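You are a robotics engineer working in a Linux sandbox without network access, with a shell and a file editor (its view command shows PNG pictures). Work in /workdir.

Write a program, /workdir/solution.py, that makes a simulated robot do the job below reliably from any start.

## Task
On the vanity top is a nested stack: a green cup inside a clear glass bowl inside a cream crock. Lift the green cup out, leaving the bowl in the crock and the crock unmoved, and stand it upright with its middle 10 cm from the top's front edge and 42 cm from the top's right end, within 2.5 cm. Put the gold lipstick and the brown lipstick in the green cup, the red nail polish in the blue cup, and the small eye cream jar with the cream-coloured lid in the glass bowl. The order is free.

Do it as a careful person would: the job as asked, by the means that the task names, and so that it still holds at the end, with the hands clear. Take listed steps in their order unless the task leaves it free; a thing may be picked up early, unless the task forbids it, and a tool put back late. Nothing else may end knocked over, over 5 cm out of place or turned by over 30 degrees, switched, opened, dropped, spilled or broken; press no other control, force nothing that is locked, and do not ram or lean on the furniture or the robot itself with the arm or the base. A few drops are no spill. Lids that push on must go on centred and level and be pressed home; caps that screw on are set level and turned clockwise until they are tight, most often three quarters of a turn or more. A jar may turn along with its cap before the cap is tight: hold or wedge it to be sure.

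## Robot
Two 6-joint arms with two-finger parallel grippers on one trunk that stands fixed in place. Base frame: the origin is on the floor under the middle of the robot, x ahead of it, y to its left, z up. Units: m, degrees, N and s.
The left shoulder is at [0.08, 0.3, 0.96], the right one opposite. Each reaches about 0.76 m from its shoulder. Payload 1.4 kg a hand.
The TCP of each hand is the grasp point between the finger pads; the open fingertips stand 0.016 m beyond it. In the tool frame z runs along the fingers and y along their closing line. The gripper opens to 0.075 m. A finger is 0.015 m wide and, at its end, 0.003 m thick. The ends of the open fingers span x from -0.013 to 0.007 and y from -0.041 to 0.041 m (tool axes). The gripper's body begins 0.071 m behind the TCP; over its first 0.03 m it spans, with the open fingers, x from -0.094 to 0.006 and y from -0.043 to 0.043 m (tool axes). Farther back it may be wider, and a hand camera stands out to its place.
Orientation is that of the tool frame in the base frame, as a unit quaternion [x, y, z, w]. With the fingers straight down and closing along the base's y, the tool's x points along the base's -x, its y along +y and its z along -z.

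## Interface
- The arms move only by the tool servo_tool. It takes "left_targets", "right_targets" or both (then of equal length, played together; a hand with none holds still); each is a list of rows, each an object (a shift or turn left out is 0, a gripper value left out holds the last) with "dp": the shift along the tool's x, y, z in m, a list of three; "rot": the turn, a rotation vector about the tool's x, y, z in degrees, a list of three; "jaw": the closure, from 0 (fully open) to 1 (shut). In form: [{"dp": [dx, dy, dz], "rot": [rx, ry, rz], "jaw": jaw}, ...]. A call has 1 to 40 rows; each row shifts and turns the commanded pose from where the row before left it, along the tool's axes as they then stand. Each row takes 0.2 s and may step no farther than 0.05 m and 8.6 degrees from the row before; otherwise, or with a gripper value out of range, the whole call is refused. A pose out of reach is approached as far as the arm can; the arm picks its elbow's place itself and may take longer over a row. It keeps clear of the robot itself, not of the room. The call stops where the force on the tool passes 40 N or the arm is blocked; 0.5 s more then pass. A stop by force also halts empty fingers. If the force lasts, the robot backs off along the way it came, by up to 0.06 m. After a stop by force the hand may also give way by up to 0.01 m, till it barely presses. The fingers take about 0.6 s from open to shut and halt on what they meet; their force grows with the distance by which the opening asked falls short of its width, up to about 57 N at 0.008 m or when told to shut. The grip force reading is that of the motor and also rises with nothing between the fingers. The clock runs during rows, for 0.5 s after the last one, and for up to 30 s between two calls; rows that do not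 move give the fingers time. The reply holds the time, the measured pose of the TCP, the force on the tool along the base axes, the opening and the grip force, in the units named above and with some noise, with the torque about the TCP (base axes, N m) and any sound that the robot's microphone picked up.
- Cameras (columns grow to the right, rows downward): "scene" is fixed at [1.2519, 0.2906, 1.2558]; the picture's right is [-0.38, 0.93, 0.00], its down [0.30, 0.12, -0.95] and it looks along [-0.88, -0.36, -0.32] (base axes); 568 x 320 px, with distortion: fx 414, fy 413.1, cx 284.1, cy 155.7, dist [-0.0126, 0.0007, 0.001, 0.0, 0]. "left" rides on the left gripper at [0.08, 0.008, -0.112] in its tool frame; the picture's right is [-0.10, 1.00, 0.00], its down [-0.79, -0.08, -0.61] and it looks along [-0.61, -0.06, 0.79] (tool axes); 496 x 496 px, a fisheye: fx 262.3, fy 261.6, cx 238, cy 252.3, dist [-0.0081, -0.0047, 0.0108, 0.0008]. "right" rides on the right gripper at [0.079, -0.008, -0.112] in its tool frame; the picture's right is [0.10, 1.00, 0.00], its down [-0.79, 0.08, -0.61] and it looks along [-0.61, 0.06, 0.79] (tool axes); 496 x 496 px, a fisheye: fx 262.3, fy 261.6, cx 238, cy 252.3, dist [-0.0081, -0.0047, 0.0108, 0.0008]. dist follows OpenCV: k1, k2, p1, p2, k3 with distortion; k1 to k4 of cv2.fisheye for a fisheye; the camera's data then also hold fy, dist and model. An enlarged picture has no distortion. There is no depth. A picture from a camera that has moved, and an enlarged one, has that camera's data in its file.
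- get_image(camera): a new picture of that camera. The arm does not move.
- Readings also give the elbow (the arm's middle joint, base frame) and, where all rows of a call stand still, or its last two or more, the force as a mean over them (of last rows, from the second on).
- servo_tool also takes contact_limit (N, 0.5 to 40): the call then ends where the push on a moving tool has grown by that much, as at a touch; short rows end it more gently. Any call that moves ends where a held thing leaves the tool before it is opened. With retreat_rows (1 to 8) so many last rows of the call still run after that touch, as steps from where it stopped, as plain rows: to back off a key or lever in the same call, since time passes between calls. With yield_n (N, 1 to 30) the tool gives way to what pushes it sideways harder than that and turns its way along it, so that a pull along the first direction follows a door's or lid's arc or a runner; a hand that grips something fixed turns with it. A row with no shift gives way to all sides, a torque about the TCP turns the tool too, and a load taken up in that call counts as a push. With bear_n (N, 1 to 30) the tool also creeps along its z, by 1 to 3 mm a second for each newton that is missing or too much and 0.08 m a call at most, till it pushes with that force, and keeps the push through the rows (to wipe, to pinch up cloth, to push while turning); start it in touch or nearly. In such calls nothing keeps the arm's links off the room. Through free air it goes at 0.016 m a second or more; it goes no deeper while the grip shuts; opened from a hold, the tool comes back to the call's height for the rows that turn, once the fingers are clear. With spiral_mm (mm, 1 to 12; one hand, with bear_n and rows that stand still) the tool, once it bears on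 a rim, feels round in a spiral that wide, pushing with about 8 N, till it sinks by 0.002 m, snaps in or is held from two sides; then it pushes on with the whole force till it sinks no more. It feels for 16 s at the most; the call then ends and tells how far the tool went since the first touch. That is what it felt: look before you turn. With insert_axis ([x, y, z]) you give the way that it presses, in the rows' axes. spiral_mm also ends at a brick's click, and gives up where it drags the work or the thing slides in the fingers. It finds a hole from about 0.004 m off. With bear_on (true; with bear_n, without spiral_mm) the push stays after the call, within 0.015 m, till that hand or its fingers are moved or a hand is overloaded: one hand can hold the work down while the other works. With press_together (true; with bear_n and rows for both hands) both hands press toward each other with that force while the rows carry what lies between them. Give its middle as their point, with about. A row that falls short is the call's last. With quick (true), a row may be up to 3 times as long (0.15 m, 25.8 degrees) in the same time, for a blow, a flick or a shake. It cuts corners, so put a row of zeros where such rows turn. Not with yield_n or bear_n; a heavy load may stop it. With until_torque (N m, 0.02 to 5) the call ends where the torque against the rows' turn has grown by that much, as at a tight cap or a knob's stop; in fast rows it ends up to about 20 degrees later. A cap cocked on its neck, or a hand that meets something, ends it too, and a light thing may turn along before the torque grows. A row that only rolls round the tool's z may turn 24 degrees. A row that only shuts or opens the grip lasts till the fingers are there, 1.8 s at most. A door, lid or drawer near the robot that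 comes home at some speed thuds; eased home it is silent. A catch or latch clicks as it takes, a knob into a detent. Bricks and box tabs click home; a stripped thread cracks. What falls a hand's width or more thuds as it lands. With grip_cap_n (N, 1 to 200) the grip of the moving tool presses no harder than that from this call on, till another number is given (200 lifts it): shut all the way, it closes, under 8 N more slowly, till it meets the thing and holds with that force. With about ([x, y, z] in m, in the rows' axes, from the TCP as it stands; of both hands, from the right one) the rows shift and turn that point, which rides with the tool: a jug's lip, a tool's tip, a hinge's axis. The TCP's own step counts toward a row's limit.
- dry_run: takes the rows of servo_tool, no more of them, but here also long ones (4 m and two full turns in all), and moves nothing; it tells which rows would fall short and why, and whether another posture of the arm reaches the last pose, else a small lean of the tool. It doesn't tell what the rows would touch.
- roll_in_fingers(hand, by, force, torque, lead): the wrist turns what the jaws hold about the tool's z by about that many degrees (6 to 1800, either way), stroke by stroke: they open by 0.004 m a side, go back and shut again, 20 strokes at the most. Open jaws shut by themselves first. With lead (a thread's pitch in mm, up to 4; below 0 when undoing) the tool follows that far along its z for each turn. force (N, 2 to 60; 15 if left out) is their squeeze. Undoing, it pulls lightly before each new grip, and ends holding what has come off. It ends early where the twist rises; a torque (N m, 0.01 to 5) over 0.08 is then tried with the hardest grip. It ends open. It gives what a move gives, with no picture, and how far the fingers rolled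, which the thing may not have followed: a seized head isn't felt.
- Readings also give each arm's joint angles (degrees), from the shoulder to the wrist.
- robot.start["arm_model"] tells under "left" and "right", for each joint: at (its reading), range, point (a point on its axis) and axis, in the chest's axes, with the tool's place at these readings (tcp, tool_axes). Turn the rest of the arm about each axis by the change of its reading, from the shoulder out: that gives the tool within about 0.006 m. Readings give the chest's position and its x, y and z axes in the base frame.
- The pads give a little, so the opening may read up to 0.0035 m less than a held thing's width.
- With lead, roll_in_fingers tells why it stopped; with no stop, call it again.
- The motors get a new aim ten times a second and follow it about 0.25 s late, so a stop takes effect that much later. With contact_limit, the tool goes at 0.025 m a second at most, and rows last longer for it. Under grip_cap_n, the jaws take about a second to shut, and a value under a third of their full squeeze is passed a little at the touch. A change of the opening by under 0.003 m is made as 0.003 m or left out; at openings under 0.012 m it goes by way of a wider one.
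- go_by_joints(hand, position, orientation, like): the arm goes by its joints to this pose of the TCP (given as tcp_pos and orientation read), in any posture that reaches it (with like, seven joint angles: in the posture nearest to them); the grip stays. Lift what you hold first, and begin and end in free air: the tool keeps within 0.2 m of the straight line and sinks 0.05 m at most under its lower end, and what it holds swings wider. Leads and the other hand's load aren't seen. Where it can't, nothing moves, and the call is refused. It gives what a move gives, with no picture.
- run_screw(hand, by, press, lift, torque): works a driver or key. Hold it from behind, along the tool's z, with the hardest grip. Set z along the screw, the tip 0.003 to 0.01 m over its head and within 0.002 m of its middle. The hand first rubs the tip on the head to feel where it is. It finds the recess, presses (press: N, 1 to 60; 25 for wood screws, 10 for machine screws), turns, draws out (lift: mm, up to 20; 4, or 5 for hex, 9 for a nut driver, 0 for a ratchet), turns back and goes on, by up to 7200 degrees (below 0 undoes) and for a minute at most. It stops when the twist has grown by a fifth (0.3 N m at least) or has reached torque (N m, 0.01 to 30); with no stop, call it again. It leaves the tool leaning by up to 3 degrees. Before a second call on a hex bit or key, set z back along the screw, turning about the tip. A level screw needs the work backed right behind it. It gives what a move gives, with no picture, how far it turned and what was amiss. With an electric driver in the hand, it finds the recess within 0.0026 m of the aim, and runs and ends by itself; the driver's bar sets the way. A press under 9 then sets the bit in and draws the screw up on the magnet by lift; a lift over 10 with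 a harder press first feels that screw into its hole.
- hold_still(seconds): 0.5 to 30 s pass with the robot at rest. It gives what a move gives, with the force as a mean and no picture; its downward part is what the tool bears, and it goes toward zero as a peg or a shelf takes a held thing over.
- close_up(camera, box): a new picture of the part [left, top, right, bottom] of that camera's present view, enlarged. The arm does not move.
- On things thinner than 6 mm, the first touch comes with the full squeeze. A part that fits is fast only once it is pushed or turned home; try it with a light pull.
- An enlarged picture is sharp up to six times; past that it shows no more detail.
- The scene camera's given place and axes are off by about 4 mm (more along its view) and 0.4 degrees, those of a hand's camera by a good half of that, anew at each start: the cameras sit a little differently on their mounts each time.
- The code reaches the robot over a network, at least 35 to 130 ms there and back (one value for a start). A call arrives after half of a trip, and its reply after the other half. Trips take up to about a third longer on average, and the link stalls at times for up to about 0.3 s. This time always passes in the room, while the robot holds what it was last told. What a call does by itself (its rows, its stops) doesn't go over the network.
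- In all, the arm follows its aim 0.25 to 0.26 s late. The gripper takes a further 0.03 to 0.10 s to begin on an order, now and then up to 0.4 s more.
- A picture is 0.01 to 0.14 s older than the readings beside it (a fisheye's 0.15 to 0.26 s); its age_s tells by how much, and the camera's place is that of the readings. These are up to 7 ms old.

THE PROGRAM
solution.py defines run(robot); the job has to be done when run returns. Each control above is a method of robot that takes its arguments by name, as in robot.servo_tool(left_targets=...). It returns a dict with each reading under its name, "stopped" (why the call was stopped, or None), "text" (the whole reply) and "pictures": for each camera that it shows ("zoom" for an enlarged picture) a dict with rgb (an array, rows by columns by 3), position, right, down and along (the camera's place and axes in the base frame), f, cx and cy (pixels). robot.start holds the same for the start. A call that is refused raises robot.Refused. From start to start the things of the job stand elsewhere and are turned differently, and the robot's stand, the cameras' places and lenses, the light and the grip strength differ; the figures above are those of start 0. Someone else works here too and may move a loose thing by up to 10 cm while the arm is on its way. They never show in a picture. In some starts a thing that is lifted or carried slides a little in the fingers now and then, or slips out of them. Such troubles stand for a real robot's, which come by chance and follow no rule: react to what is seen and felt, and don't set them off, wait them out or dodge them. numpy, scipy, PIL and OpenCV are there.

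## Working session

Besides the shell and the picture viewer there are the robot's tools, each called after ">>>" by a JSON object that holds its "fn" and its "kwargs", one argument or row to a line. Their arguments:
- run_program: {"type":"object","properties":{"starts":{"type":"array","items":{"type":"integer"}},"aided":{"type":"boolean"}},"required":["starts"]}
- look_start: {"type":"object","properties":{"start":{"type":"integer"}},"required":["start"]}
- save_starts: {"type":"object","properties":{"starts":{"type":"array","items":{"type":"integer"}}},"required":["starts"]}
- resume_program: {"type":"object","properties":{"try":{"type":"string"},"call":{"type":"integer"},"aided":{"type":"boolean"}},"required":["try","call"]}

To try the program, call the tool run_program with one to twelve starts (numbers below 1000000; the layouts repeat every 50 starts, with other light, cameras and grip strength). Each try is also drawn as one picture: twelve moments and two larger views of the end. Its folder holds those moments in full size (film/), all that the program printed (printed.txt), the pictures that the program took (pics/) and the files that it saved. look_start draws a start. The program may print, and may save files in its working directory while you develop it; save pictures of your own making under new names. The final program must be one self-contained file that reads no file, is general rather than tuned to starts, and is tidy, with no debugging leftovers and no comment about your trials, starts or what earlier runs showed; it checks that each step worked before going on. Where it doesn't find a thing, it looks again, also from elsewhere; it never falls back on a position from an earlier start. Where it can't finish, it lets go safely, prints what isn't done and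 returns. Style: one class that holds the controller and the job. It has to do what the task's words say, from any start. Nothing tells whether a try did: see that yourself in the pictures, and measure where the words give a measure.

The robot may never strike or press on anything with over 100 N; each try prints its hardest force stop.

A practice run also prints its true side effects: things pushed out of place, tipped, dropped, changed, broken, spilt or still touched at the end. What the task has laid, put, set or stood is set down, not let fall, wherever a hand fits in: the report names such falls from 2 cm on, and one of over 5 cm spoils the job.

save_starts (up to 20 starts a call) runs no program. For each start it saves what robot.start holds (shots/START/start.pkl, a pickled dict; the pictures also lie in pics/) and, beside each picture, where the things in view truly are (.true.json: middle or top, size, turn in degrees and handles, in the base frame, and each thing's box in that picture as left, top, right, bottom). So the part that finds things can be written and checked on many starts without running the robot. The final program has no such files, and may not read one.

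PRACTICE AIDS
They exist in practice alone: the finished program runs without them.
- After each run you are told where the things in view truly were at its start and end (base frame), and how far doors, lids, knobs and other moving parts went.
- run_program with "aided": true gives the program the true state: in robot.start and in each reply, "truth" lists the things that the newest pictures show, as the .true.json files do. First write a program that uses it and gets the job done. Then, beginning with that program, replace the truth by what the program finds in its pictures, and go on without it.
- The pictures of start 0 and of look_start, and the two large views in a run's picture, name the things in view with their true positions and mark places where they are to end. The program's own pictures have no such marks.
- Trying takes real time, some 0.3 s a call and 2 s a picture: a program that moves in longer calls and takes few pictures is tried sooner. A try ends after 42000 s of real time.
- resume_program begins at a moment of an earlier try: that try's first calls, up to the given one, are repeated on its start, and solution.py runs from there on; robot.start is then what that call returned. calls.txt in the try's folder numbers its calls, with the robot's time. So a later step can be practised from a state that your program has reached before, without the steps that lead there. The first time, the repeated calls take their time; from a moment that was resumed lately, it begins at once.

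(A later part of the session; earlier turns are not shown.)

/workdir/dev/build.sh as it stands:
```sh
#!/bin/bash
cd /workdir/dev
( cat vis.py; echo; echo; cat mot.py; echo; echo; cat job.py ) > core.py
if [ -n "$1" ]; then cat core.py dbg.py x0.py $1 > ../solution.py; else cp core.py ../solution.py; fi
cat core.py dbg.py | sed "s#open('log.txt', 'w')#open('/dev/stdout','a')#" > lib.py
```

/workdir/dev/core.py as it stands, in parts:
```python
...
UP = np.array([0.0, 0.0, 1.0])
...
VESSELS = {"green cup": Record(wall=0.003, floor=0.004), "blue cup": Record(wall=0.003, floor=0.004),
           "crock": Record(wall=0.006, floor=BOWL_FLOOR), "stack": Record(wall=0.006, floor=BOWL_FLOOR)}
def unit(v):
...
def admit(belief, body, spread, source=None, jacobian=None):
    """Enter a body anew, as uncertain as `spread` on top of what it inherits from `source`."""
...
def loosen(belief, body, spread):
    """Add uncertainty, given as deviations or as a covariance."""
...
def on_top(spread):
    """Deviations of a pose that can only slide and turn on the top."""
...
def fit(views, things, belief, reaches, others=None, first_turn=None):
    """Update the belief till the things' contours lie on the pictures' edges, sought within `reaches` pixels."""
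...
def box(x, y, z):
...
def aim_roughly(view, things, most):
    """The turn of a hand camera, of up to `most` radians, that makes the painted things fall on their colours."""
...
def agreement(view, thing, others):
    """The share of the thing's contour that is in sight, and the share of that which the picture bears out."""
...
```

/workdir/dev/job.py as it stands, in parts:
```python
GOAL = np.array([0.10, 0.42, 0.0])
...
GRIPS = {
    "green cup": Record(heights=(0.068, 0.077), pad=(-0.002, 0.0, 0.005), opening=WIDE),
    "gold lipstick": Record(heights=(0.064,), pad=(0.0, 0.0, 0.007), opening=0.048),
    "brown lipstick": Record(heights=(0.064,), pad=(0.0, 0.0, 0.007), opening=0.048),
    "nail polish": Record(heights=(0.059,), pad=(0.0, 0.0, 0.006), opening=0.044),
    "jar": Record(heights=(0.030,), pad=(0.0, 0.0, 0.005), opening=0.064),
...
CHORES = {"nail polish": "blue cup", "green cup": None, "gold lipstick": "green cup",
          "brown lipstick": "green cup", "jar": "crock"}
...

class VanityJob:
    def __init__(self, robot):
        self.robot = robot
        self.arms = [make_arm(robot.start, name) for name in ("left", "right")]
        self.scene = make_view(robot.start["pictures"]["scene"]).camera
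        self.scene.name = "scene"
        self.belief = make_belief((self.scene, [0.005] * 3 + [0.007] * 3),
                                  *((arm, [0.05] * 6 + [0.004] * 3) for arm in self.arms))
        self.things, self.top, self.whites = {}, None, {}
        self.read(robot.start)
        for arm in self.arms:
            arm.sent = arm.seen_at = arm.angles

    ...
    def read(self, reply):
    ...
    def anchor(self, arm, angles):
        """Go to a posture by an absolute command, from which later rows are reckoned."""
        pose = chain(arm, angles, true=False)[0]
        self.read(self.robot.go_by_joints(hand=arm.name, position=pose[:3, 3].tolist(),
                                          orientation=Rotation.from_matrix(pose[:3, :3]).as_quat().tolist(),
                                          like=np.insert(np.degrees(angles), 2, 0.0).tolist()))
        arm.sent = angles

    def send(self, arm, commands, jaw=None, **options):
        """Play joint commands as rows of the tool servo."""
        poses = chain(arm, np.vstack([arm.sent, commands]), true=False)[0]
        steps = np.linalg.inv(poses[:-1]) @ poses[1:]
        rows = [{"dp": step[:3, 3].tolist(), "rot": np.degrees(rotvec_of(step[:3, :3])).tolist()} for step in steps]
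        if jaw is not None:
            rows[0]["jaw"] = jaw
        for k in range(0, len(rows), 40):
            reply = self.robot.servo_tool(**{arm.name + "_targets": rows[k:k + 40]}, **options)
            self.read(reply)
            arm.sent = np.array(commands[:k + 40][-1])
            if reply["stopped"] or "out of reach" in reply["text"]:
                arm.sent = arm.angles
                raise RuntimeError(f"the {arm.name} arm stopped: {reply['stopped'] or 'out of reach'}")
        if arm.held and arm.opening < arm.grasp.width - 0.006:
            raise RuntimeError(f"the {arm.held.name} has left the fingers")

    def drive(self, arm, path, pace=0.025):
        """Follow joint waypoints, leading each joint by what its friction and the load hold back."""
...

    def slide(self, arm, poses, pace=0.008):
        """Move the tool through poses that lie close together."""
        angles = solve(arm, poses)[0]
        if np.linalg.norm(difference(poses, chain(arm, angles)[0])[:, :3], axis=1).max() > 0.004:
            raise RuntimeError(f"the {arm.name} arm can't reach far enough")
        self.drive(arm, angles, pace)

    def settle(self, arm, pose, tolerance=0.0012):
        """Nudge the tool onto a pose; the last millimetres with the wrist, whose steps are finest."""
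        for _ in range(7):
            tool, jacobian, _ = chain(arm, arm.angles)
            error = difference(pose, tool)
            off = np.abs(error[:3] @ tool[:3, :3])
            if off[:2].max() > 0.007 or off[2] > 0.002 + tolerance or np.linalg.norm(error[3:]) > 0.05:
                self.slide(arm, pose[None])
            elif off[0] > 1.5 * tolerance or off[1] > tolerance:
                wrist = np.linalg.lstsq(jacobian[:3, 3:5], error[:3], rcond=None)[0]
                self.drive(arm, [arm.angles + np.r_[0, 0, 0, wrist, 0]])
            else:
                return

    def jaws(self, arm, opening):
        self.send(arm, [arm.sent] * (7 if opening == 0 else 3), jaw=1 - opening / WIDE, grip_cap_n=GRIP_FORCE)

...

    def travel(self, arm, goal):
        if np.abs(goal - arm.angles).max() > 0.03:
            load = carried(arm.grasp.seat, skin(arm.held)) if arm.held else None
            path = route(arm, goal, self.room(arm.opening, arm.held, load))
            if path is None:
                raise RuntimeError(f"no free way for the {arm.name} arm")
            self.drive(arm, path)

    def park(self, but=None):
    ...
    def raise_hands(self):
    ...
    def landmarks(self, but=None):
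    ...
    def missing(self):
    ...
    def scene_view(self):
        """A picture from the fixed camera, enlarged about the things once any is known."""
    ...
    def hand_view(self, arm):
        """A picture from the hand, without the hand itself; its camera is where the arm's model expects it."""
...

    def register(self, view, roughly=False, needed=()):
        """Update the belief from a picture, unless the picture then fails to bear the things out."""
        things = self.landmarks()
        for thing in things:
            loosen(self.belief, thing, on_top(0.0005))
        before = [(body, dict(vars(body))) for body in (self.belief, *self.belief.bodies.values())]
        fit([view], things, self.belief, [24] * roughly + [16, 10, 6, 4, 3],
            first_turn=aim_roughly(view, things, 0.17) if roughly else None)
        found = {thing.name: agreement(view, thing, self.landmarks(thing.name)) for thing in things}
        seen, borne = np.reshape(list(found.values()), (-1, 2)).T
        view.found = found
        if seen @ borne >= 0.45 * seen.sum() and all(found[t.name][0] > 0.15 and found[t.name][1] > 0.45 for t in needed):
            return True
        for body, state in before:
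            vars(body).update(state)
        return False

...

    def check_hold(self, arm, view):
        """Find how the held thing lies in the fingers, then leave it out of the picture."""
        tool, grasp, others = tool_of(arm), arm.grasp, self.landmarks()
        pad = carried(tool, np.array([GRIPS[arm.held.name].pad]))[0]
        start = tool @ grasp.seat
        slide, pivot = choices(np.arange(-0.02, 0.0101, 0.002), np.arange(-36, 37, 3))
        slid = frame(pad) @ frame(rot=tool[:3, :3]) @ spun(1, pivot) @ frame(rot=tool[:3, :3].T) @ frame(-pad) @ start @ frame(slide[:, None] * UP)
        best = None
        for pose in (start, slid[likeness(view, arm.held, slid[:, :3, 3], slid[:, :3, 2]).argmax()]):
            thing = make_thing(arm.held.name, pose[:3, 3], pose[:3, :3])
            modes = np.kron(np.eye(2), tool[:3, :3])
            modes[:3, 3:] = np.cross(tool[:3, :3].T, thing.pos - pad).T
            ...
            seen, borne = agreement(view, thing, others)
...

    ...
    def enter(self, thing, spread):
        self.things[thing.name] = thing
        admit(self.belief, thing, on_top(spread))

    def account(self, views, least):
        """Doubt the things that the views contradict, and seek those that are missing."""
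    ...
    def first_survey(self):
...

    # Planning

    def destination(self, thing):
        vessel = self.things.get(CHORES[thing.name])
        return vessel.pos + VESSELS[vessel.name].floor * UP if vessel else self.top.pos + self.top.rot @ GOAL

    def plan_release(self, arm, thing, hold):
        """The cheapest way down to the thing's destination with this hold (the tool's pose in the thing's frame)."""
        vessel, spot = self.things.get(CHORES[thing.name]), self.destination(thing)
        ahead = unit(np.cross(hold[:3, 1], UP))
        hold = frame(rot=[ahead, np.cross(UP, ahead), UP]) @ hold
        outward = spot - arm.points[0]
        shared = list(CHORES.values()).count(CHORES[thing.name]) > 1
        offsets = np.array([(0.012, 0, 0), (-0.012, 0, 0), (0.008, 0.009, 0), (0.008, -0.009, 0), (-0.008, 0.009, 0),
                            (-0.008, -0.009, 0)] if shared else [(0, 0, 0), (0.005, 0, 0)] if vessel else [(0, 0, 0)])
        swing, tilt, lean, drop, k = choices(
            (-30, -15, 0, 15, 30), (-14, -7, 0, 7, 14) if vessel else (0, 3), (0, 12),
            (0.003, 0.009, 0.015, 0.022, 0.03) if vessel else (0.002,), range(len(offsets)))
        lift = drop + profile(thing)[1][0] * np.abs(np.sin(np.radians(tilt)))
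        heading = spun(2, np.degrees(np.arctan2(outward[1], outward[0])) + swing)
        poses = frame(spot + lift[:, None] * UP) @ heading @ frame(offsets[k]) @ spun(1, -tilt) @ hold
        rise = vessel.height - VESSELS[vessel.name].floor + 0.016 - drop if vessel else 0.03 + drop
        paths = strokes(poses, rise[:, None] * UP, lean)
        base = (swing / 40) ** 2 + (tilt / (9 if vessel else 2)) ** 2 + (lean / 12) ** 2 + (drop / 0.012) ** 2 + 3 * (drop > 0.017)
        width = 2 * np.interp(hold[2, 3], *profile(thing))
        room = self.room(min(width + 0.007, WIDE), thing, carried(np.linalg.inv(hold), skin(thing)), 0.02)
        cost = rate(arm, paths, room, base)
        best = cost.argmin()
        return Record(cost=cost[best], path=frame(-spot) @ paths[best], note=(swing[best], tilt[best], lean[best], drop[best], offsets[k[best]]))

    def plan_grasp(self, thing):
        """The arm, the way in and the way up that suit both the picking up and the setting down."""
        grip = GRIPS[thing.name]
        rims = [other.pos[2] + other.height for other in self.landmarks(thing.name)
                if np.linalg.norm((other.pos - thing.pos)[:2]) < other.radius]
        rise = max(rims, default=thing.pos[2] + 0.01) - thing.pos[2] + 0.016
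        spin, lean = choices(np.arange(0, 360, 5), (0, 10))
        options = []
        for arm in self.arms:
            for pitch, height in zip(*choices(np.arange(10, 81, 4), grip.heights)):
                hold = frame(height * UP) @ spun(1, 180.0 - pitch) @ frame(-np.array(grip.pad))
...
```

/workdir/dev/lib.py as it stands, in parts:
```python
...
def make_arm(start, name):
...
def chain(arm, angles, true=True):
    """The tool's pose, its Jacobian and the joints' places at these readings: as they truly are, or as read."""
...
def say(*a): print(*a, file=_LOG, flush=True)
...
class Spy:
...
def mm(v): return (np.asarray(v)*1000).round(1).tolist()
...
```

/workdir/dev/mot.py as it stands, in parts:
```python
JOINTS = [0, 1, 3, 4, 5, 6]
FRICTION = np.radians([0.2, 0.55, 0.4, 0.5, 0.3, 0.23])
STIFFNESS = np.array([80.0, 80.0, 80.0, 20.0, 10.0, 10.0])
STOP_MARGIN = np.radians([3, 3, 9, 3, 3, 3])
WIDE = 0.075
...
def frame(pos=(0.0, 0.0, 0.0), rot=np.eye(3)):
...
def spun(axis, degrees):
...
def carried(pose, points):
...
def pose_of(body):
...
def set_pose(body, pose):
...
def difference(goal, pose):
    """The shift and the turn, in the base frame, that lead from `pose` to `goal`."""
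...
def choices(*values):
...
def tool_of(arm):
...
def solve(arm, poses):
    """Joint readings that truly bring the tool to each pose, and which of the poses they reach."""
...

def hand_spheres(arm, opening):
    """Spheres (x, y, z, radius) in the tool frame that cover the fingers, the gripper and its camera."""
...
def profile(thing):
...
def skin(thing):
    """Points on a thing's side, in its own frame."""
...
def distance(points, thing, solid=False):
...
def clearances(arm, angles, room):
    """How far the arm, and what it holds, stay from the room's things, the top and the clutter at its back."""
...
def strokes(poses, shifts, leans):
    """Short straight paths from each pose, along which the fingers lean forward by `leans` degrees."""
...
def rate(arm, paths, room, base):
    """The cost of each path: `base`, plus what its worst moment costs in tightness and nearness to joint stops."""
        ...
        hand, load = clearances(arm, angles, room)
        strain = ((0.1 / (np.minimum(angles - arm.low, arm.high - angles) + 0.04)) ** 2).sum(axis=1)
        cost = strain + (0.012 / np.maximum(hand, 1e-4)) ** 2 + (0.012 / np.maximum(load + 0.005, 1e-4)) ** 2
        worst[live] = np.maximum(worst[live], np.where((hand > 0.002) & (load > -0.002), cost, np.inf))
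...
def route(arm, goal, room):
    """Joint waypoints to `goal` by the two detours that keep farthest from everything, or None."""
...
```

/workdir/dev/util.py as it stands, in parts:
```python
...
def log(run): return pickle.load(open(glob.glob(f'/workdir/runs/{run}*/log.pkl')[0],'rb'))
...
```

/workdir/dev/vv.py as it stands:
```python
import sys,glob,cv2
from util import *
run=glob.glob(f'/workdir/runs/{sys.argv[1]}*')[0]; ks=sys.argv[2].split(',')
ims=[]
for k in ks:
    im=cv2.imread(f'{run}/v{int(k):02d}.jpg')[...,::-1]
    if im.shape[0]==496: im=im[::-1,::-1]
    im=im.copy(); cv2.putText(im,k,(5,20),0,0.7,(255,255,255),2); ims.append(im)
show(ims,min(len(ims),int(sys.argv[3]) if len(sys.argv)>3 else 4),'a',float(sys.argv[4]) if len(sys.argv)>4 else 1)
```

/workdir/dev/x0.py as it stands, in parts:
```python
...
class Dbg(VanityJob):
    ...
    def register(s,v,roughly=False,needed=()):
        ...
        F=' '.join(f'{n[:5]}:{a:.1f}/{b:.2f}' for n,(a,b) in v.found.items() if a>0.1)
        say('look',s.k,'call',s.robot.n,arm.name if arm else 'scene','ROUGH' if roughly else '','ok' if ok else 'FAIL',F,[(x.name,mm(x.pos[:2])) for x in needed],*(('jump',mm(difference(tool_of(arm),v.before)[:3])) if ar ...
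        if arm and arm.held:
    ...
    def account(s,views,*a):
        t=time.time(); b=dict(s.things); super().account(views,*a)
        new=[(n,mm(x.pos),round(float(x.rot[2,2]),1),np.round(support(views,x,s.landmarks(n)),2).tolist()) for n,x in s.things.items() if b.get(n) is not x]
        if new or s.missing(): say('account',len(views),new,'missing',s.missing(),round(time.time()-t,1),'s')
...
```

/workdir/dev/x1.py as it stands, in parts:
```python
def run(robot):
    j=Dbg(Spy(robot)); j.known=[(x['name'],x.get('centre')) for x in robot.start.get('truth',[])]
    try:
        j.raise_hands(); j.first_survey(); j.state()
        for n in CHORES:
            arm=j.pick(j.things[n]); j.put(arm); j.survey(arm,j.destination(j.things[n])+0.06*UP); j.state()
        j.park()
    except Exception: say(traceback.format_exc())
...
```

```bash
cd /workdir/dev && python vv.py 011 3,4,6,8,9,10,11,12 4 0.9 && python - <<'E'
from lib import *
from util import *
st,D,SN=log('011')
a=make_arm(st,'left'); print(np.degrees(a.low),np.degrees(a.high)); print(a.points, a.tool)
for k,kw,r in D[-4:]:
    if 'left_joint angles' in r: print(k,r['left_joint angles'])
print(SN[-1][3]['arms'][0].errors)
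for th in (0,5,9,12,20,30):
    q=np.radians([0,50,th,20,90,0]); j=chain(a,q)[2]; print(th,np.linalg.norm(j[3]-j[1]),np.linalg.norm(j[4]-j[1]))
E
```

```text
[-145.  -85.   11.  -85.    5. -115.] [170. 115. 166.  85. 175. 115.]
[[0.0598 0.3001 0.9192]
 [0.0798 0.3001 0.9601]
 [0.1981 0.3004 1.1961]
 [0.4405 0.301  1.1262]
 [0.4803 0.3011 1.0524]
 [0.4409 0.3012 1.0169]] [[-1.      0.0038  0.0042  0.3975]
 [ 0.0039  1.      0.0065  0.3022]
 [-0.0041  0.0065 -1.      0.8857]
 [ 0.      0.      0.      1.    ]]
servo_tool [35.1, 48.5, 0.0, 55.1, 16.8, 89.8, 0.8]
servo_tool [35.1, 55.9, 0.0, 42.3, 20.4, 90.2, 1.1]
[-0.005   0.0251 -0.0349  0.0695 -0.0008 -0.0247 -0.0003 -0.0015 -0.0003]
0 0.5125540380855477 0.5963814798463377
5 0.5147621909831733 0.5985947076528112
9 0.515823707332831 0.5995568818431041
12 0.5162076782558959 0.5998060634873262
20 0.5155029392448167 0.5984900968464627
30 0.5110936498623815 0.5928063874125943
```

View /workdir/view/a.png

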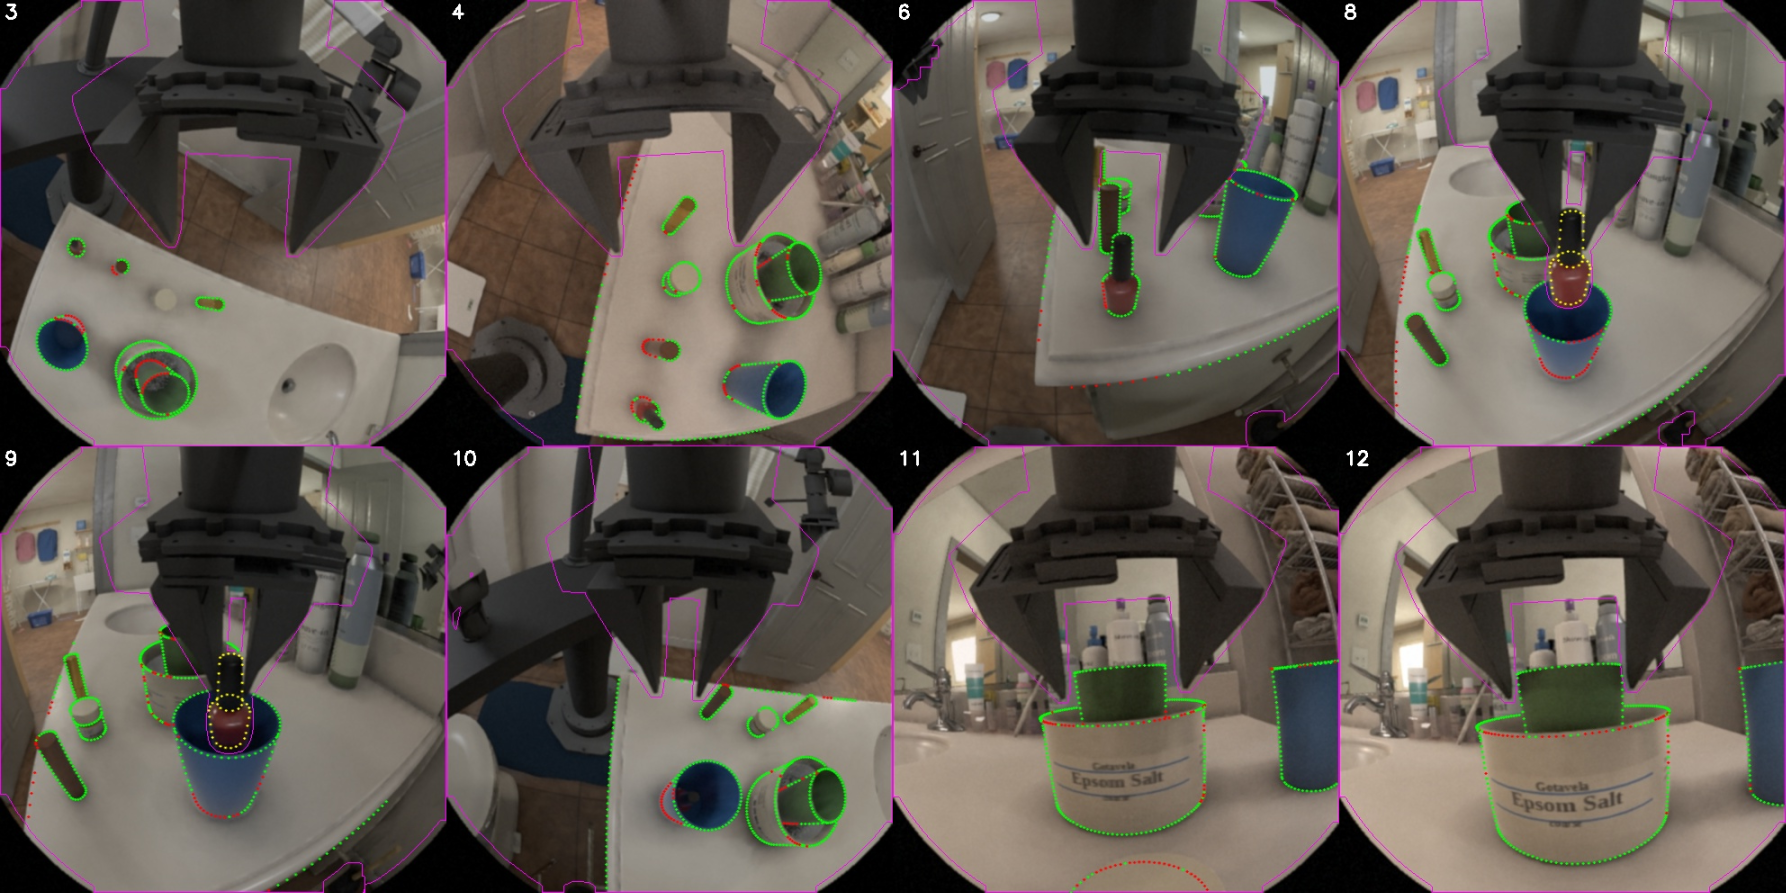

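```bash
cd /workdir/dev && python - <<'E'
s=open('mot.py').read()
s=s.replace('''def hand_spheres(arm, opening):''','''def reach(arm, pose):
    """Joint readings for a pose, with the fingers leaning as little as it takes to get there."""
    angles, reached = solve(arm, pose @ spun(1, [0, -1, -2, 2, -3, -4, 4, -6, -8]))
    if not reached.any():
        raise RuntimeError(f"the {arm.name} arm can't reach far enough")
    return angles[reached.argmax()]


def hand_spheres(arm, opening):''')
s=s.replace('''        strain = ((0.1 / (np.minimum(angles - arm.low, arm.high - angles) + 0.04)) ** 2).sum(axis=1)
''','''        slack = np.minimum(angles - arm.low, arm.high - angles)
        slack[:, ELBOW] = 1 - np.cos(slack[:, ELBOW])
        strain = ((0.1 / (slack + 0.04)) ** 2).sum(axis=1)
''')
s=s.replace('''FRICTION = np''','''ELBOW = 2
FRICTION = np''',1)
s=s.replace("STOP_MARGIN = np.radians([3, 3, 9, 3, 3, 3])","STOP_MARGIN = np.radians([3, 3, 13, 3, 3, 3])")
open('mot.py','w').write(s)

s=open('job.py').read()
a=s.index('    def slide(self'); b=s.index('    def jaws(self')
s=s[:a]+'''    def slide(self, arm, poses, pace=0.008):
        """Move the tool through poses that lie close together."""
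        self.drive(arm, [reach(arm, pose) for pose in poses], pace)

    def settle(self, arm, pose, tolerance=0.0012):
        """Nudge the tool onto a pose; the last millimetres with the wrist, whose steps are finest."""
        goal = reach(arm, pose)
        for _ in range(7):
            tool, jacobian, _ = chain(arm, arm.angles)
            error = difference(chain(arm, goal)[0], tool)
            off = np.abs(error[:3] @ tool[:3, :3])
            if off[:2].max() > 0.007 or off[2] > 0.002 + tolerance or np.linalg.norm(error[3:]) > 0.05:
                self.drive(arm, [goal], 0.008)
            elif off[0] > 1.5 * tolerance or off[1] > tolerance:
                wrist = np.linalg.lstsq(jacobian[:3, 3:5], error[:3], rcond=None)[0]
                self.drive(arm, [arm.angles + np.r_[0, 0, 0, wrist, 0]])
            else:
                return

'''+s[b:]
a=s.index('    # Planning')
s=s[:a]+'''    # Planning

    def place_for(self, thing):
        """Where a thing belongs: on the floor of its vessel, or at the goal on the top."""
        vessel = self.things.get(CHORES[thing.name])
        if vessel:
            return Record(vessel=vessel, body=vessel, offset=VESSELS[vessel.name].floor * UP)
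        return Record(vessel=None, body=self.top, offset=GOAL)

    def place_aside(self, thing):
        """The nearest roomy place on the top, away from its edges and from the goal."""
        offsets = box(np.arange(0.06, 0.25, 0.01), np.arange(0.06, 0.45, 0.01), [0.0])
        spots = carried(pose_of(self.top), offsets)
        gap = np.linalg.norm(offsets - GOAL, axis=1) - 0.04 * (thing.name != "green cup")
        for other in self.landmarks(thing.name):
            gap = np.minimum(gap, distance(spots + 0.01 * UP, other, solid=True))
        merit = np.minimum(gap - thing.radius, 0.05) - 0.1 * np.linalg.norm(spots - thing.pos, axis=1)
        return Record(vessel=None, body=self.top, offset=offsets[merit.argmax()])

    def plan_release(self, arm, thing, hold, place):
        """The cheapest way down to a place with this hold (the tool's pose in the thing's frame)."""
        vessel, spot = place.vessel, spot_of(place)
        ahead = unit(np.cross(hold[:3, 1], UP))
        hold = frame(rot=[ahead, np.cross(UP, ahead), UP]) @ hold
        outward = spot - arm.points[0]
        shared = vessel and list(CHORES.values()).count(vessel.name) > 1
        offsets = np.array([(0.012, 0, 0), (-0.012, 0, 0), (0.008, 0.009, 0), (0.008, -0.009, 0), (-0.008, 0.009, 0),
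                            (-0.008, -0.009, 0)] if shared else [(0, 0, 0), (0.005, 0, 0)] if vessel else [(0, 0, 0)])
        swing, tilt, lean, drop, k = choices(
            (-30, -15, 0, 15, 30), (-14, -7, 0, 7, 14) if vessel else (0, 3), (0, 12),
            (0.003, 0.009, 0.015, 0.022, 0.03) if vessel else (0.002,), range(len(offsets)))
        lift = drop + profile(thing)[1][0] * np.abs(np.sin(np.radians(tilt)))
        heading = spun(2, np.degrees(np.arctan2(outward[1], outward[0])) + swing)
        poses = frame(spot + lift[:, None] * UP) @ heading @ frame(offsets[k]) @ spun(1, -tilt) @ hold
        rise = vessel.height - VESSELS[vessel.name].floor + 0.016 - drop if vessel else 0.03 + drop
        paths = strokes(poses, rise[:, None] * UP, lean)
        base = (swing / 40) ** 2 + (tilt / (9 if vessel else 2)) ** 2 + (lean / 12) ** 2 + (drop / 0.012) ** 2 + 3 * (drop > 0.017)
        width = 2 * np.interp(hold[2, 3], *profile(thing))
        room = self.room(min(width + 0.007, WIDE), thing, carried(np.linalg.inv(hold), skin(thing)), 0.02)
        cost = rate(arm, paths, room, base)
        best = cost.argmin()
        return Record(cost=cost[best], path=frame(-spot) @ paths[best], note=(swing[best], tilt[best], lean[best], drop[best], offsets[k[best]]))

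    def plan_grasp(self, thing, place):
        """The arm, the way in and the way up that suit both the picking up and the setting down."""
        grip = GRIPS[thing.name]
        rims = [other.pos[2] + other.height for other in self.landmarks(thing.name)
                if np.linalg.norm((other.pos - thing.pos)[:2]) < other.radius]
        rise = max(rims, default=thing.pos[2] + 0.01) - thing.pos[2] + 0.016
        spin, lean = choices(np.arange(0, 360, 5), (0, 10))
        options = []
        for arm in self.arms:
            for pitch, height in zip(*choices(np.arange(10, 81, 4), grip.heights)):
                hold = frame(height * UP) @ spun(1, 180.0 - pitch) @ frame(-np.array(grip.pad))
                poses = pose_of(thing) @ spun(2, spin) @ hold
                inward, upward = strokes(poses, -0.05 * poses[:, :3, 2], 0 * lean), strokes(poses, rise * UP, lean)
                outward = unit((thing.pos - arm.points[0]) * [1, 1, 0])
                facing = np.cross(poses[:, :3, 1], UP) @ outward
                base = np.where(facing > 0.5, (pitch / 55) ** 2 + (lean / 10) ** 2 + 4 * (1 - facing), np.inf)
                cost = rate(arm, inward, self.room(grip.opening, thing), base)
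                load = carried(np.linalg.inv(hold), skin(thing))
                cost = rate(arm, upward, self.room(2 * thing.radius, thing, load, 0.02), cost)
                best = cost.argmin()
                options.append(Record(cost=cost[best], arm=arm, hold=hold, inward=frame(-thing.pos) @ inward[best],
                                      upward=frame(-thing.pos) @ upward[best], note=(pitch, height, np.degrees(np.arccos(facing[best])).round(), lean[best])))
        chosen, least = None, np.inf
        for option in sorted(options, key=lambda option: option.cost):
            if option.cost + 1 < least:
                option.release = self.plan_release(option.arm, thing, option.hold, place)
                if option.cost + option.release.cost < least:
                    chosen, least = option, option.cost + option.release.cost
        if chosen is None:
            raise RuntimeError(f"no way to carry the {thing.name}")
        return chosen

    # Handling

    def pick(self, thing, plan):
        arm = plan.arm
        self.park(but=arm)
        self.jaws(arm, GRIPS[thing.name].opening)
        self.travel(arm, reach(arm, frame(thing.pos) @ plan.inward[-1]))
        self.look(arm, thing)
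        self.slide(arm, frame(thing.pos) @ plan.inward[[3, 2]])
        self.look(arm, thing)
        self.settle(arm, frame(thing.pos) @ plan.inward[2])
        self.slide(arm, frame(thing.pos) @ plan.inward[[1, 0]], 0.005)
        self.settle(arm, frame(thing.pos) @ plan.inward[0])
        self.jaws(arm, 0.0)
        width = 2 * np.interp(plan.hold[2, 3], *profile(thing))
        if abs(arm.opening + 0.001 - width) > 0.005:
            self.jaws(arm, GRIPS[thing.name].opening)
            raise RuntimeError(f"the fingers missed the {thing.name}")
        seat = np.linalg.inv(tool_of(arm)) @ pose_of(thing)
        arm.held, arm.grasp, arm.load, arm.load_doubt = thing, Record(seat=seat, width=arm.opening), 0.0, 4.0
        loosen(self.belief, arm, [0.005] * 6 + [0.0] * 3)
        upward = frame(thing.pos) @ plan.upward
        self.slide(arm, upward[1:3])
        self.slide(arm, upward[3:])
        self.settle(arm, upward[-1], 0.004)
        self.look(arm)

    def way_down(self, arm, place):
        plan = self.plan_release(arm, arm.held, np.linalg.inv(arm.grasp.seat), place)
        if not np.isfinite(plan.cost):
            raise RuntimeError(f"no way to set the {arm.held.name} down")
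        return plan.path

    def put(self, arm, place):
        thing, vessel = arm.held, place.vessel
        self.travel(arm, reach(arm, frame(spot_of(place)) @ self.way_down(arm, place)[-1]))
        self.look(arm, vessel)
        path = self.way_down(arm, place)
        self.settle(arm, frame(spot_of(place)) @ path[-1], 0.002)
        self.slide(arm, frame(spot_of(place)) @ path[[3, 2]])
        self.look(arm, vessel)
        self.settle(arm, frame(spot_of(place)) @ path[2], 0.002)
        self.slide(arm, frame(spot_of(place)) @ path[[1, 0]], 0.005)
        self.settle(arm, frame(spot_of(place)) @ path[0], 0.002)
        if not vessel:
            arm.load = arm.load_doubt = 0.0
            self.slide(arm, frame(spot_of(place) - 0.004 * UP) @ path[:1], 0.002)
        foot = (tool_of(arm) @ arm.grasp.seat)[:3, 3]
        set_pose(thing, frame([foot[0], foot[1], spot_of(place)[2]]))
        arm.held, arm.load, arm.load_doubt = None, 0.0, 0.0
        self.jaws(arm, min(arm.opening + 0.009, WIDE))
        if vessel:
            thing.within, thing.seat = vessel.name, np.linalg.inv(pose_of(vessel)) @ pose_of(thing)
            self.slide(arm, frame(spot_of(place)) @ path[1:4])
            loosen(self.belief, vessel, on_top(0.003))
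        else:
            self.enter(thing, 0.006)
            tool = tool_of(arm)
            self.slide(arm, strokes(tool[None], -0.06 * tool[:3, 2], [0.0])[0, 1:])

    def back_off(self, arm):
        """After a mishap: note a thing that has left the fingers, and draw the hand back the freest way."""
        if arm.held and arm.opening < arm.grasp.width - 0.006:
            arm.held.lost = True
            set_pose(arm.held, tool_of(arm) @ arm.grasp.seat)
            arm.held, arm.load, arm.load_doubt = None, 0.0, 0.0
        tool = tool_of(arm)
        back, rise, lean = choices((0.0, 0.03, 0.06), (0.0, 0.03, 0.06), (0, 8))
        paths = strokes(np.tile(tool, (len(back), 1, 1)), rise[:, None] * UP - back[:, None] * tool[:3, 2], lean)[:, 1:]
        angles, reached = solve(arm, paths.reshape(-1, 4, 4))
        gaps = np.minimum(*clearances(arm, angles, self.room_for(arm))).reshape(len(paths), -1)
        merit = 3 * gaps.min(axis=1).clip(max=0.005) + gaps[:, -1].clip(max=0.03) - ~reached.reshape(gaps.shape).all(axis=1)
        self.drive(arm, angles.reshape(len(paths), -1, 6)[merit.argmax()], 0.01)
        if not arm.anchored:
            self.anchor(arm, arm.angles)

    def attempt(self, step, *arguments):
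        """Take a step, and tell whether it went through."""
        try:
            step(*arguments)
            return True
        except (RuntimeError, self.robot.Refused) as mishap:
            print(f"Mishap: {mishap}.")
            return False

    def carry(self, thing, place):
        """Bring a thing to its place; if that keeps failing, set it down again nearby."""
        plan = self.plan_grasp(thing, place)
        arm = self.busy = plan.arm
        if not self.attempt(self.pick, thing, plan):
            self.back_off(arm)
        for k in range(6):
            if not arm.held:
                return
            if not self.attempt(self.put, arm, place if k < 3 else self.place_aside(thing)):
                self.back_off(arm)
                if arm.held:
                    self.account([self.look(arm), self.scene_view()], 0.55)

    # The job

    def done(self, name):
        thing = self.things.get(name)
        if not thing or thing.lost:
            return False
        if CHORES[name]:
            return thing.within == CHORES[name]
        return thing.rot[2, 2] > 0.95 and np.linalg.norm(thing.pos - spot_of(self.place_for(thing))) < 0.012

    def ready(self, name):
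        """Whether a thing and its vessel are at hand, and the green cup is out of the way where that matters."""
        if {name, CHORES[name]} & set(self.missing()):
            return False
        return CHORES[name] not in ("green cup", "crock") or self.done("green cup")

    def work(self):
        tries = dict.fromkeys(CHORES, 0)
        self.raise_hands()
        self.first_survey()
        while self.top:
            waiting = [name for name in CHORES if not self.done(name) and self.ready(name) and tries[name] < 5]
            if not waiting:
                break
            thing = self.things[waiting[0]]
            tries[thing.name] += 1
            place = self.place_for(thing)
            self.attempt(self.carry, thing, place)
            self.attempt(self.survey, self.busy, spot_of(place) if thing.within else thing.pos)

    def run(self):
        self.attempt(self.work)
        self.attempt(self.park)
        for name, vessel in CHORES.items():
            if not self.done(name):
                print(f"Not done: the {name} is not {'in the ' + vessel if vessel else 'at its place'}.")
'''
s=s.replace('''class VanityJob:''','''def spot_of(place):
    return place.body.pos + place.body.rot @ place.offset


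class VanityJob:''')
s=s.replace('''        self.things, self.top, self.whites = {}, None, {}
''','''        self.things, self.top, self.whites, self.busy = {}, None, {}, self.arms[0]
''')
s=s.replace('''        arm.sent = angles

    def send''','''        arm.sent, arm.anchored = angles, True

    def send''')
s=s.replace('''                arm.sent = arm.angles
                raise''','''                arm.sent, arm.anchored = arm.angles, False
                raise''')
s=s.replace('''    def travel(self, arm, goal):
        if np.abs(goal - arm.angles).max() > 0.03:
            load = carried(arm.grasp.seat, skin(arm.held)) if arm.held else None
            path = route(arm, goal, self.room(arm.opening, arm.held, load))
''','''    def room_for(self, arm):
        return self.room(arm.opening, arm.held, carried(arm.grasp.seat, skin(arm.held)) if arm.held else None)

    def travel(self, arm, goal):
        if np.abs(goal - arm.angles).max() > 0.03:
            path = route(arm, goal, self.room_for(arm))
''')
a=s.index('    def register(self'); b=s.index('    def check_hold(self')
s=s[:a]+'''    def register(self, view, roughly=False, needed=None):
        """Update the belief from a picture, unless the picture then fails to bear the things out."""
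        things = self.landmarks()
        for thing in things:
            loosen(self.belief, thing, on_top(0.003 if thing is needed else 0.0005))
        before = [(body, dict(vars(body))) for body in (self.belief, *self.belief.bodies.values())]
        fit([view], things, self.belief, [24] * roughly + [16, 10, 6, 4, 3],
            first_turn=aim_roughly(view, things, 0.17) if roughly else None)
        found = {thing.name: agreement(view, thing, self.landmarks(thing.name)) for thing in things}
        seen, borne = np.reshape(list(found.values()), (-1, 2)).T
        view.found = found
        if seen @ borne >= 0.45 * seen.sum() and (not needed or np.all(np.greater(found[needed.name], (0.15, 0.45)))):
            return True
        for body, state in before:
            vars(body).update(state)
        return False

    def look(self, arm, needed=None):
        """Look from the hand at close quarters; the `needed` thing has to be about where it is expected."""
        view = self.hand_view(arm)
        if arm.held:
            self.check_hold(arm, view)
        if needed and (needed.lost or not self.register(view, needed=needed)):
            needed.lost = True
            raise RuntimeError(f"the {needed.name} is not where it was")
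        if not needed:
            self.register(view)
        return view

'''+s[b:]
s=s.replace('''        self.things[thing.name] = thing
        admit(self.belief, thing, on_top(spread))
''','''        known = self.things.setdefault(thing.name, thing)
        vars(known).update(vars(thing))
        admit(self.belief, known, on_top(spread))
''')
open('job.py','w').write(s)

s=open('x0.py').read()
s=s.replace("needed=()):","needed=None):").replace("[(x.name,mm(x.pos[:2])) for x in needed]","(needed.name,mm(needed.pos[:2])) if needed else ''")
s=s.replace("b=dict(s.things); super().account(views,*a)","b=s.missing(); s.entered=[]; super().account(views,*a)").replace("if b.get(n) is not x]","if n in s.entered]")
s+='''    def enter(s,t,sp):
        s.entered=getattr(s,'entered',[])+[t.name]; super().enter(t,sp)
    def attempt(s,step,*a):
        def f(*a):
            try: step(*a)
            except (RuntimeError,s.robot.Refused) as e: say('MISHAP',step.__name__,'call',s.robot.n,e); raise
        return super().attempt(f,*a)
    def carry(s,t,p):
        s.state(); super().carry(t,p)
    def way_down(s,arm,place):
        p=s.plan_release(arm,arm.held,np.linalg.inv(arm.grasp.seat),place); say(' way',round(p.cost,1),np.hstack(p.note))
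        if not np.isfinite(p.cost): raise RuntimeError('no way down')
        return p.path
'''
open('x0.py','w').write(s)
open('x1.py','w').write('''def run(robot):
    j=Dbg(Spy(robot)); j.known=[(x['name'],x.get('centre')) for x in robot.start.get('truth',[])]
    try:
        j.run(); j.state(); say('DONE',{n:bool(j.done(n)) for n in CHORES})
    except Exception: say(traceback.format_exc())
    pickle.dump((robot.start,_DATA,_SN),open('log.pkl','wb'))
''')
E
./build.sh x1.py; python -c "import lib"
```

```text
(no output)
```

>>> {"fn": "run_program", "kwargs": {
  "starts": [0,1],
  "aided": true
}}

```text
start 0: the program ran to its end; ended at 325 s after 151 calls; force stops 0; side effects: none; picture: runs/012_start0/film.png
truly, at the start (base frame, m): tumbler middle [0.636, -0.099, 0.92], turned -135.0 degrees; right vanity top top [0.643, -0.064, 0.86], turned -135.0 degrees; eye cream jar middle [0.523, -0.014, 0.878], turned -135.0 degrees; glass blending bowl middle [0.636, -0.099, 0.892], turned -135.0 degrees; lipstick middle [0.566, 0.057, 0.893], turned -135.0 degrees; nail polish bottle middle [0.389, -0.12, 0.878], turned -135.0 degrees; rinse cup middle [0.512, -0.192, 0.908], turned 76.0 degrees; lipstick middle [0.445, -0.064, 0.893], turned -135.0 degrees; nail polish cap middle [0.389, -0.12, 0.913], turned -135.0 degrees; lipstick cap middle [0.445, -0.064, 0.91], turned -135.0 degrees; lipstick cap middle [0.566, 0.057, 0.91], turned -135.0 degrees; salt crock middle [0.636, -0.099, 0.898], turned -135.0 degrees; eye cream jar lid middle [0.523, -0.014, 0.893], turned -135.0 degrees; right vanity drawer middle [0.568, -0.105, 0.705], slid to 0.0 (shut 0.0, open 0.328); right tip-out tray middle [0.734, 0.277, 0.717],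 turned to -0.0 degrees (shut 0.0, open 40.0); room spray middle [0.783, -0.32, 0.981], turned -175.0 degrees
truly, at the end (base frame, m): tumbler middle [0.663, 0.115, 0.908], turned -106.0 degrees; right vanity top top [0.643, -0.064, 0.86], turned -135.0 degrees; eye cream jar middle [0.626, -0.097, 0.898], turned -108.0 degrees; glass blending bowl middle [0.636, -0.099, 0.891], turned -135.0 degrees; rinse cup middle [0.51, -0.192, 0.908], turned 77.0 degrees; lipstick middle [0.673, 0.123, 0.925], turned -109.0 degrees; lipstick cap middle [0.647, 0.115, 0.938], turned -124.0 degrees; eye cream jar lid middle [0.615, -0.094, 0.907], turned -108.0 degrees; lipstick cap middle [0.669, 0.129, 0.94], turned -109.0 degrees; room spray button middle [0.783, -0.32, 1.114], slid to -0.0 (shut 0.0, open 0.003)
truly, parts that move: right vanity drawer slides from 0 (shut) to 328 (open) mm: 0 at the start, 0 to 0 on the way, 0 at the end; right tip-out tray turns from 0 (shut) to 40 (open) degrees: -0 at the start, -0 to -0 on the way, -0 at the end; room spray button slides from 0 (shut) to 3 (open) mm: -0 at the start, -0 to -0 on the way, -0 at the end; detangler spray button slides from 0 (shut) to 6 (open) mm: -0 at the start, -0 to -0 on the way, -0 at the end; curl mist spray button slides from 0 (shut) to 6 (open) mm: -0 at the start, -0 to -0 on the way, -0 at the end

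start 1: the program ran to its end; ended at 401 s after 183 calls; force stops 0; side effects: none; picture: runs/012_start1/film.png
truly, at the start (base frame, m): tumbler middle [0.672, -0.064, 0.92], turned -135.0 degrees; right vanity top top [0.679, -0.028, 0.86], turned -135.0 degrees; eye cream jar middle [0.559, 0.021, 0.878], turned -135.0 degrees; glass blending bowl middle [0.672, -0.064, 0.892], turned -135.0 degrees; lipstick middle [0.601, 0.092, 0.893], turned -135.0 degrees; nail polish bottle middle [0.424, -0.085, 0.878], turned -135.0 degrees; rinse cup middle [0.523, -0.183, 0.908], turned 101.0 degrees; lipstick middle [0.481, -0.028, 0.893], turned -135.0 degrees; nail polish cap middle [0.424, -0.085, 0.913], turned -135.0 degrees; lipstick cap middle [0.481, -0.028, 0.91], turned -135.0 degrees; lipstick cap middle [0.601, 0.092, 0.91], turned -135.0 degrees; eye cream jar lid middle [0.559, 0.021, 0.893], turned -135.0 degrees; right vanity drawer middle [0.603, -0.069, 0.705], slid to 0.0 (shut 0.0, open 0.328); salt crock middle [0.672, -0.064, 0.898], turned -135.0 degrees; right tip-out tray middle [0.769, 0.313, 0.717], turned to -0.0 degrees (shut 0.0, open 40.0); room spray middle [0.819, -0.284, 0.981], turned -175.0 degrees
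truly, at the end (base frame, m): tumbler middle [0.687, 0.155, 0.908], turned -97.0 degrees; right vanity top top [0.679, -0.028, 0.86], turned -135.0 degrees; eye cream jar middle [0.667, -0.063, 0.896], turned -133.0 degrees; glass blending bowl middle [0.672, -0.064, 0.892], turned -135.0 degrees; rinse cup middle [0.523, -0.183, 0.908], turned 101.0 degrees; lipstick cap middle [0.673, 0.148, 0.937], turned -137.0 degrees; lipstick cap middle [0.691, 0.158, 0.941], turned -83.0 degrees
truly, parts that move: right vanity drawer slides from 0 (shut) to 328 (open) mm: 0 at the start, 0 to 0 on the way, 0 at the end; right tip-out tray turns from 0 (shut) to 40 (open) degrees: -0 at the start, -0 to -0 on the way, -0 at the end; room spray button slides from 0 (shut) to 3 (open) mm: -0 at the start, -0 to -0 on the way, -0 at the end; detangler spray button slides from 0 (shut) to 6 (open) mm: -0 at the start, -0 to -0 on the way, -0 at the end; curl mist spray button slides from 0 (shut) to 6 (open) mm: -0 at the start, -0 to -0 on the way, -0 at the end
Mishap: the green cup is not where it was.
Mishap: the left arm stopped: out of reach.
Mishap: no way to carry the brown lipstick.
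Not done: the brown lipstick is not in the green cup.
```

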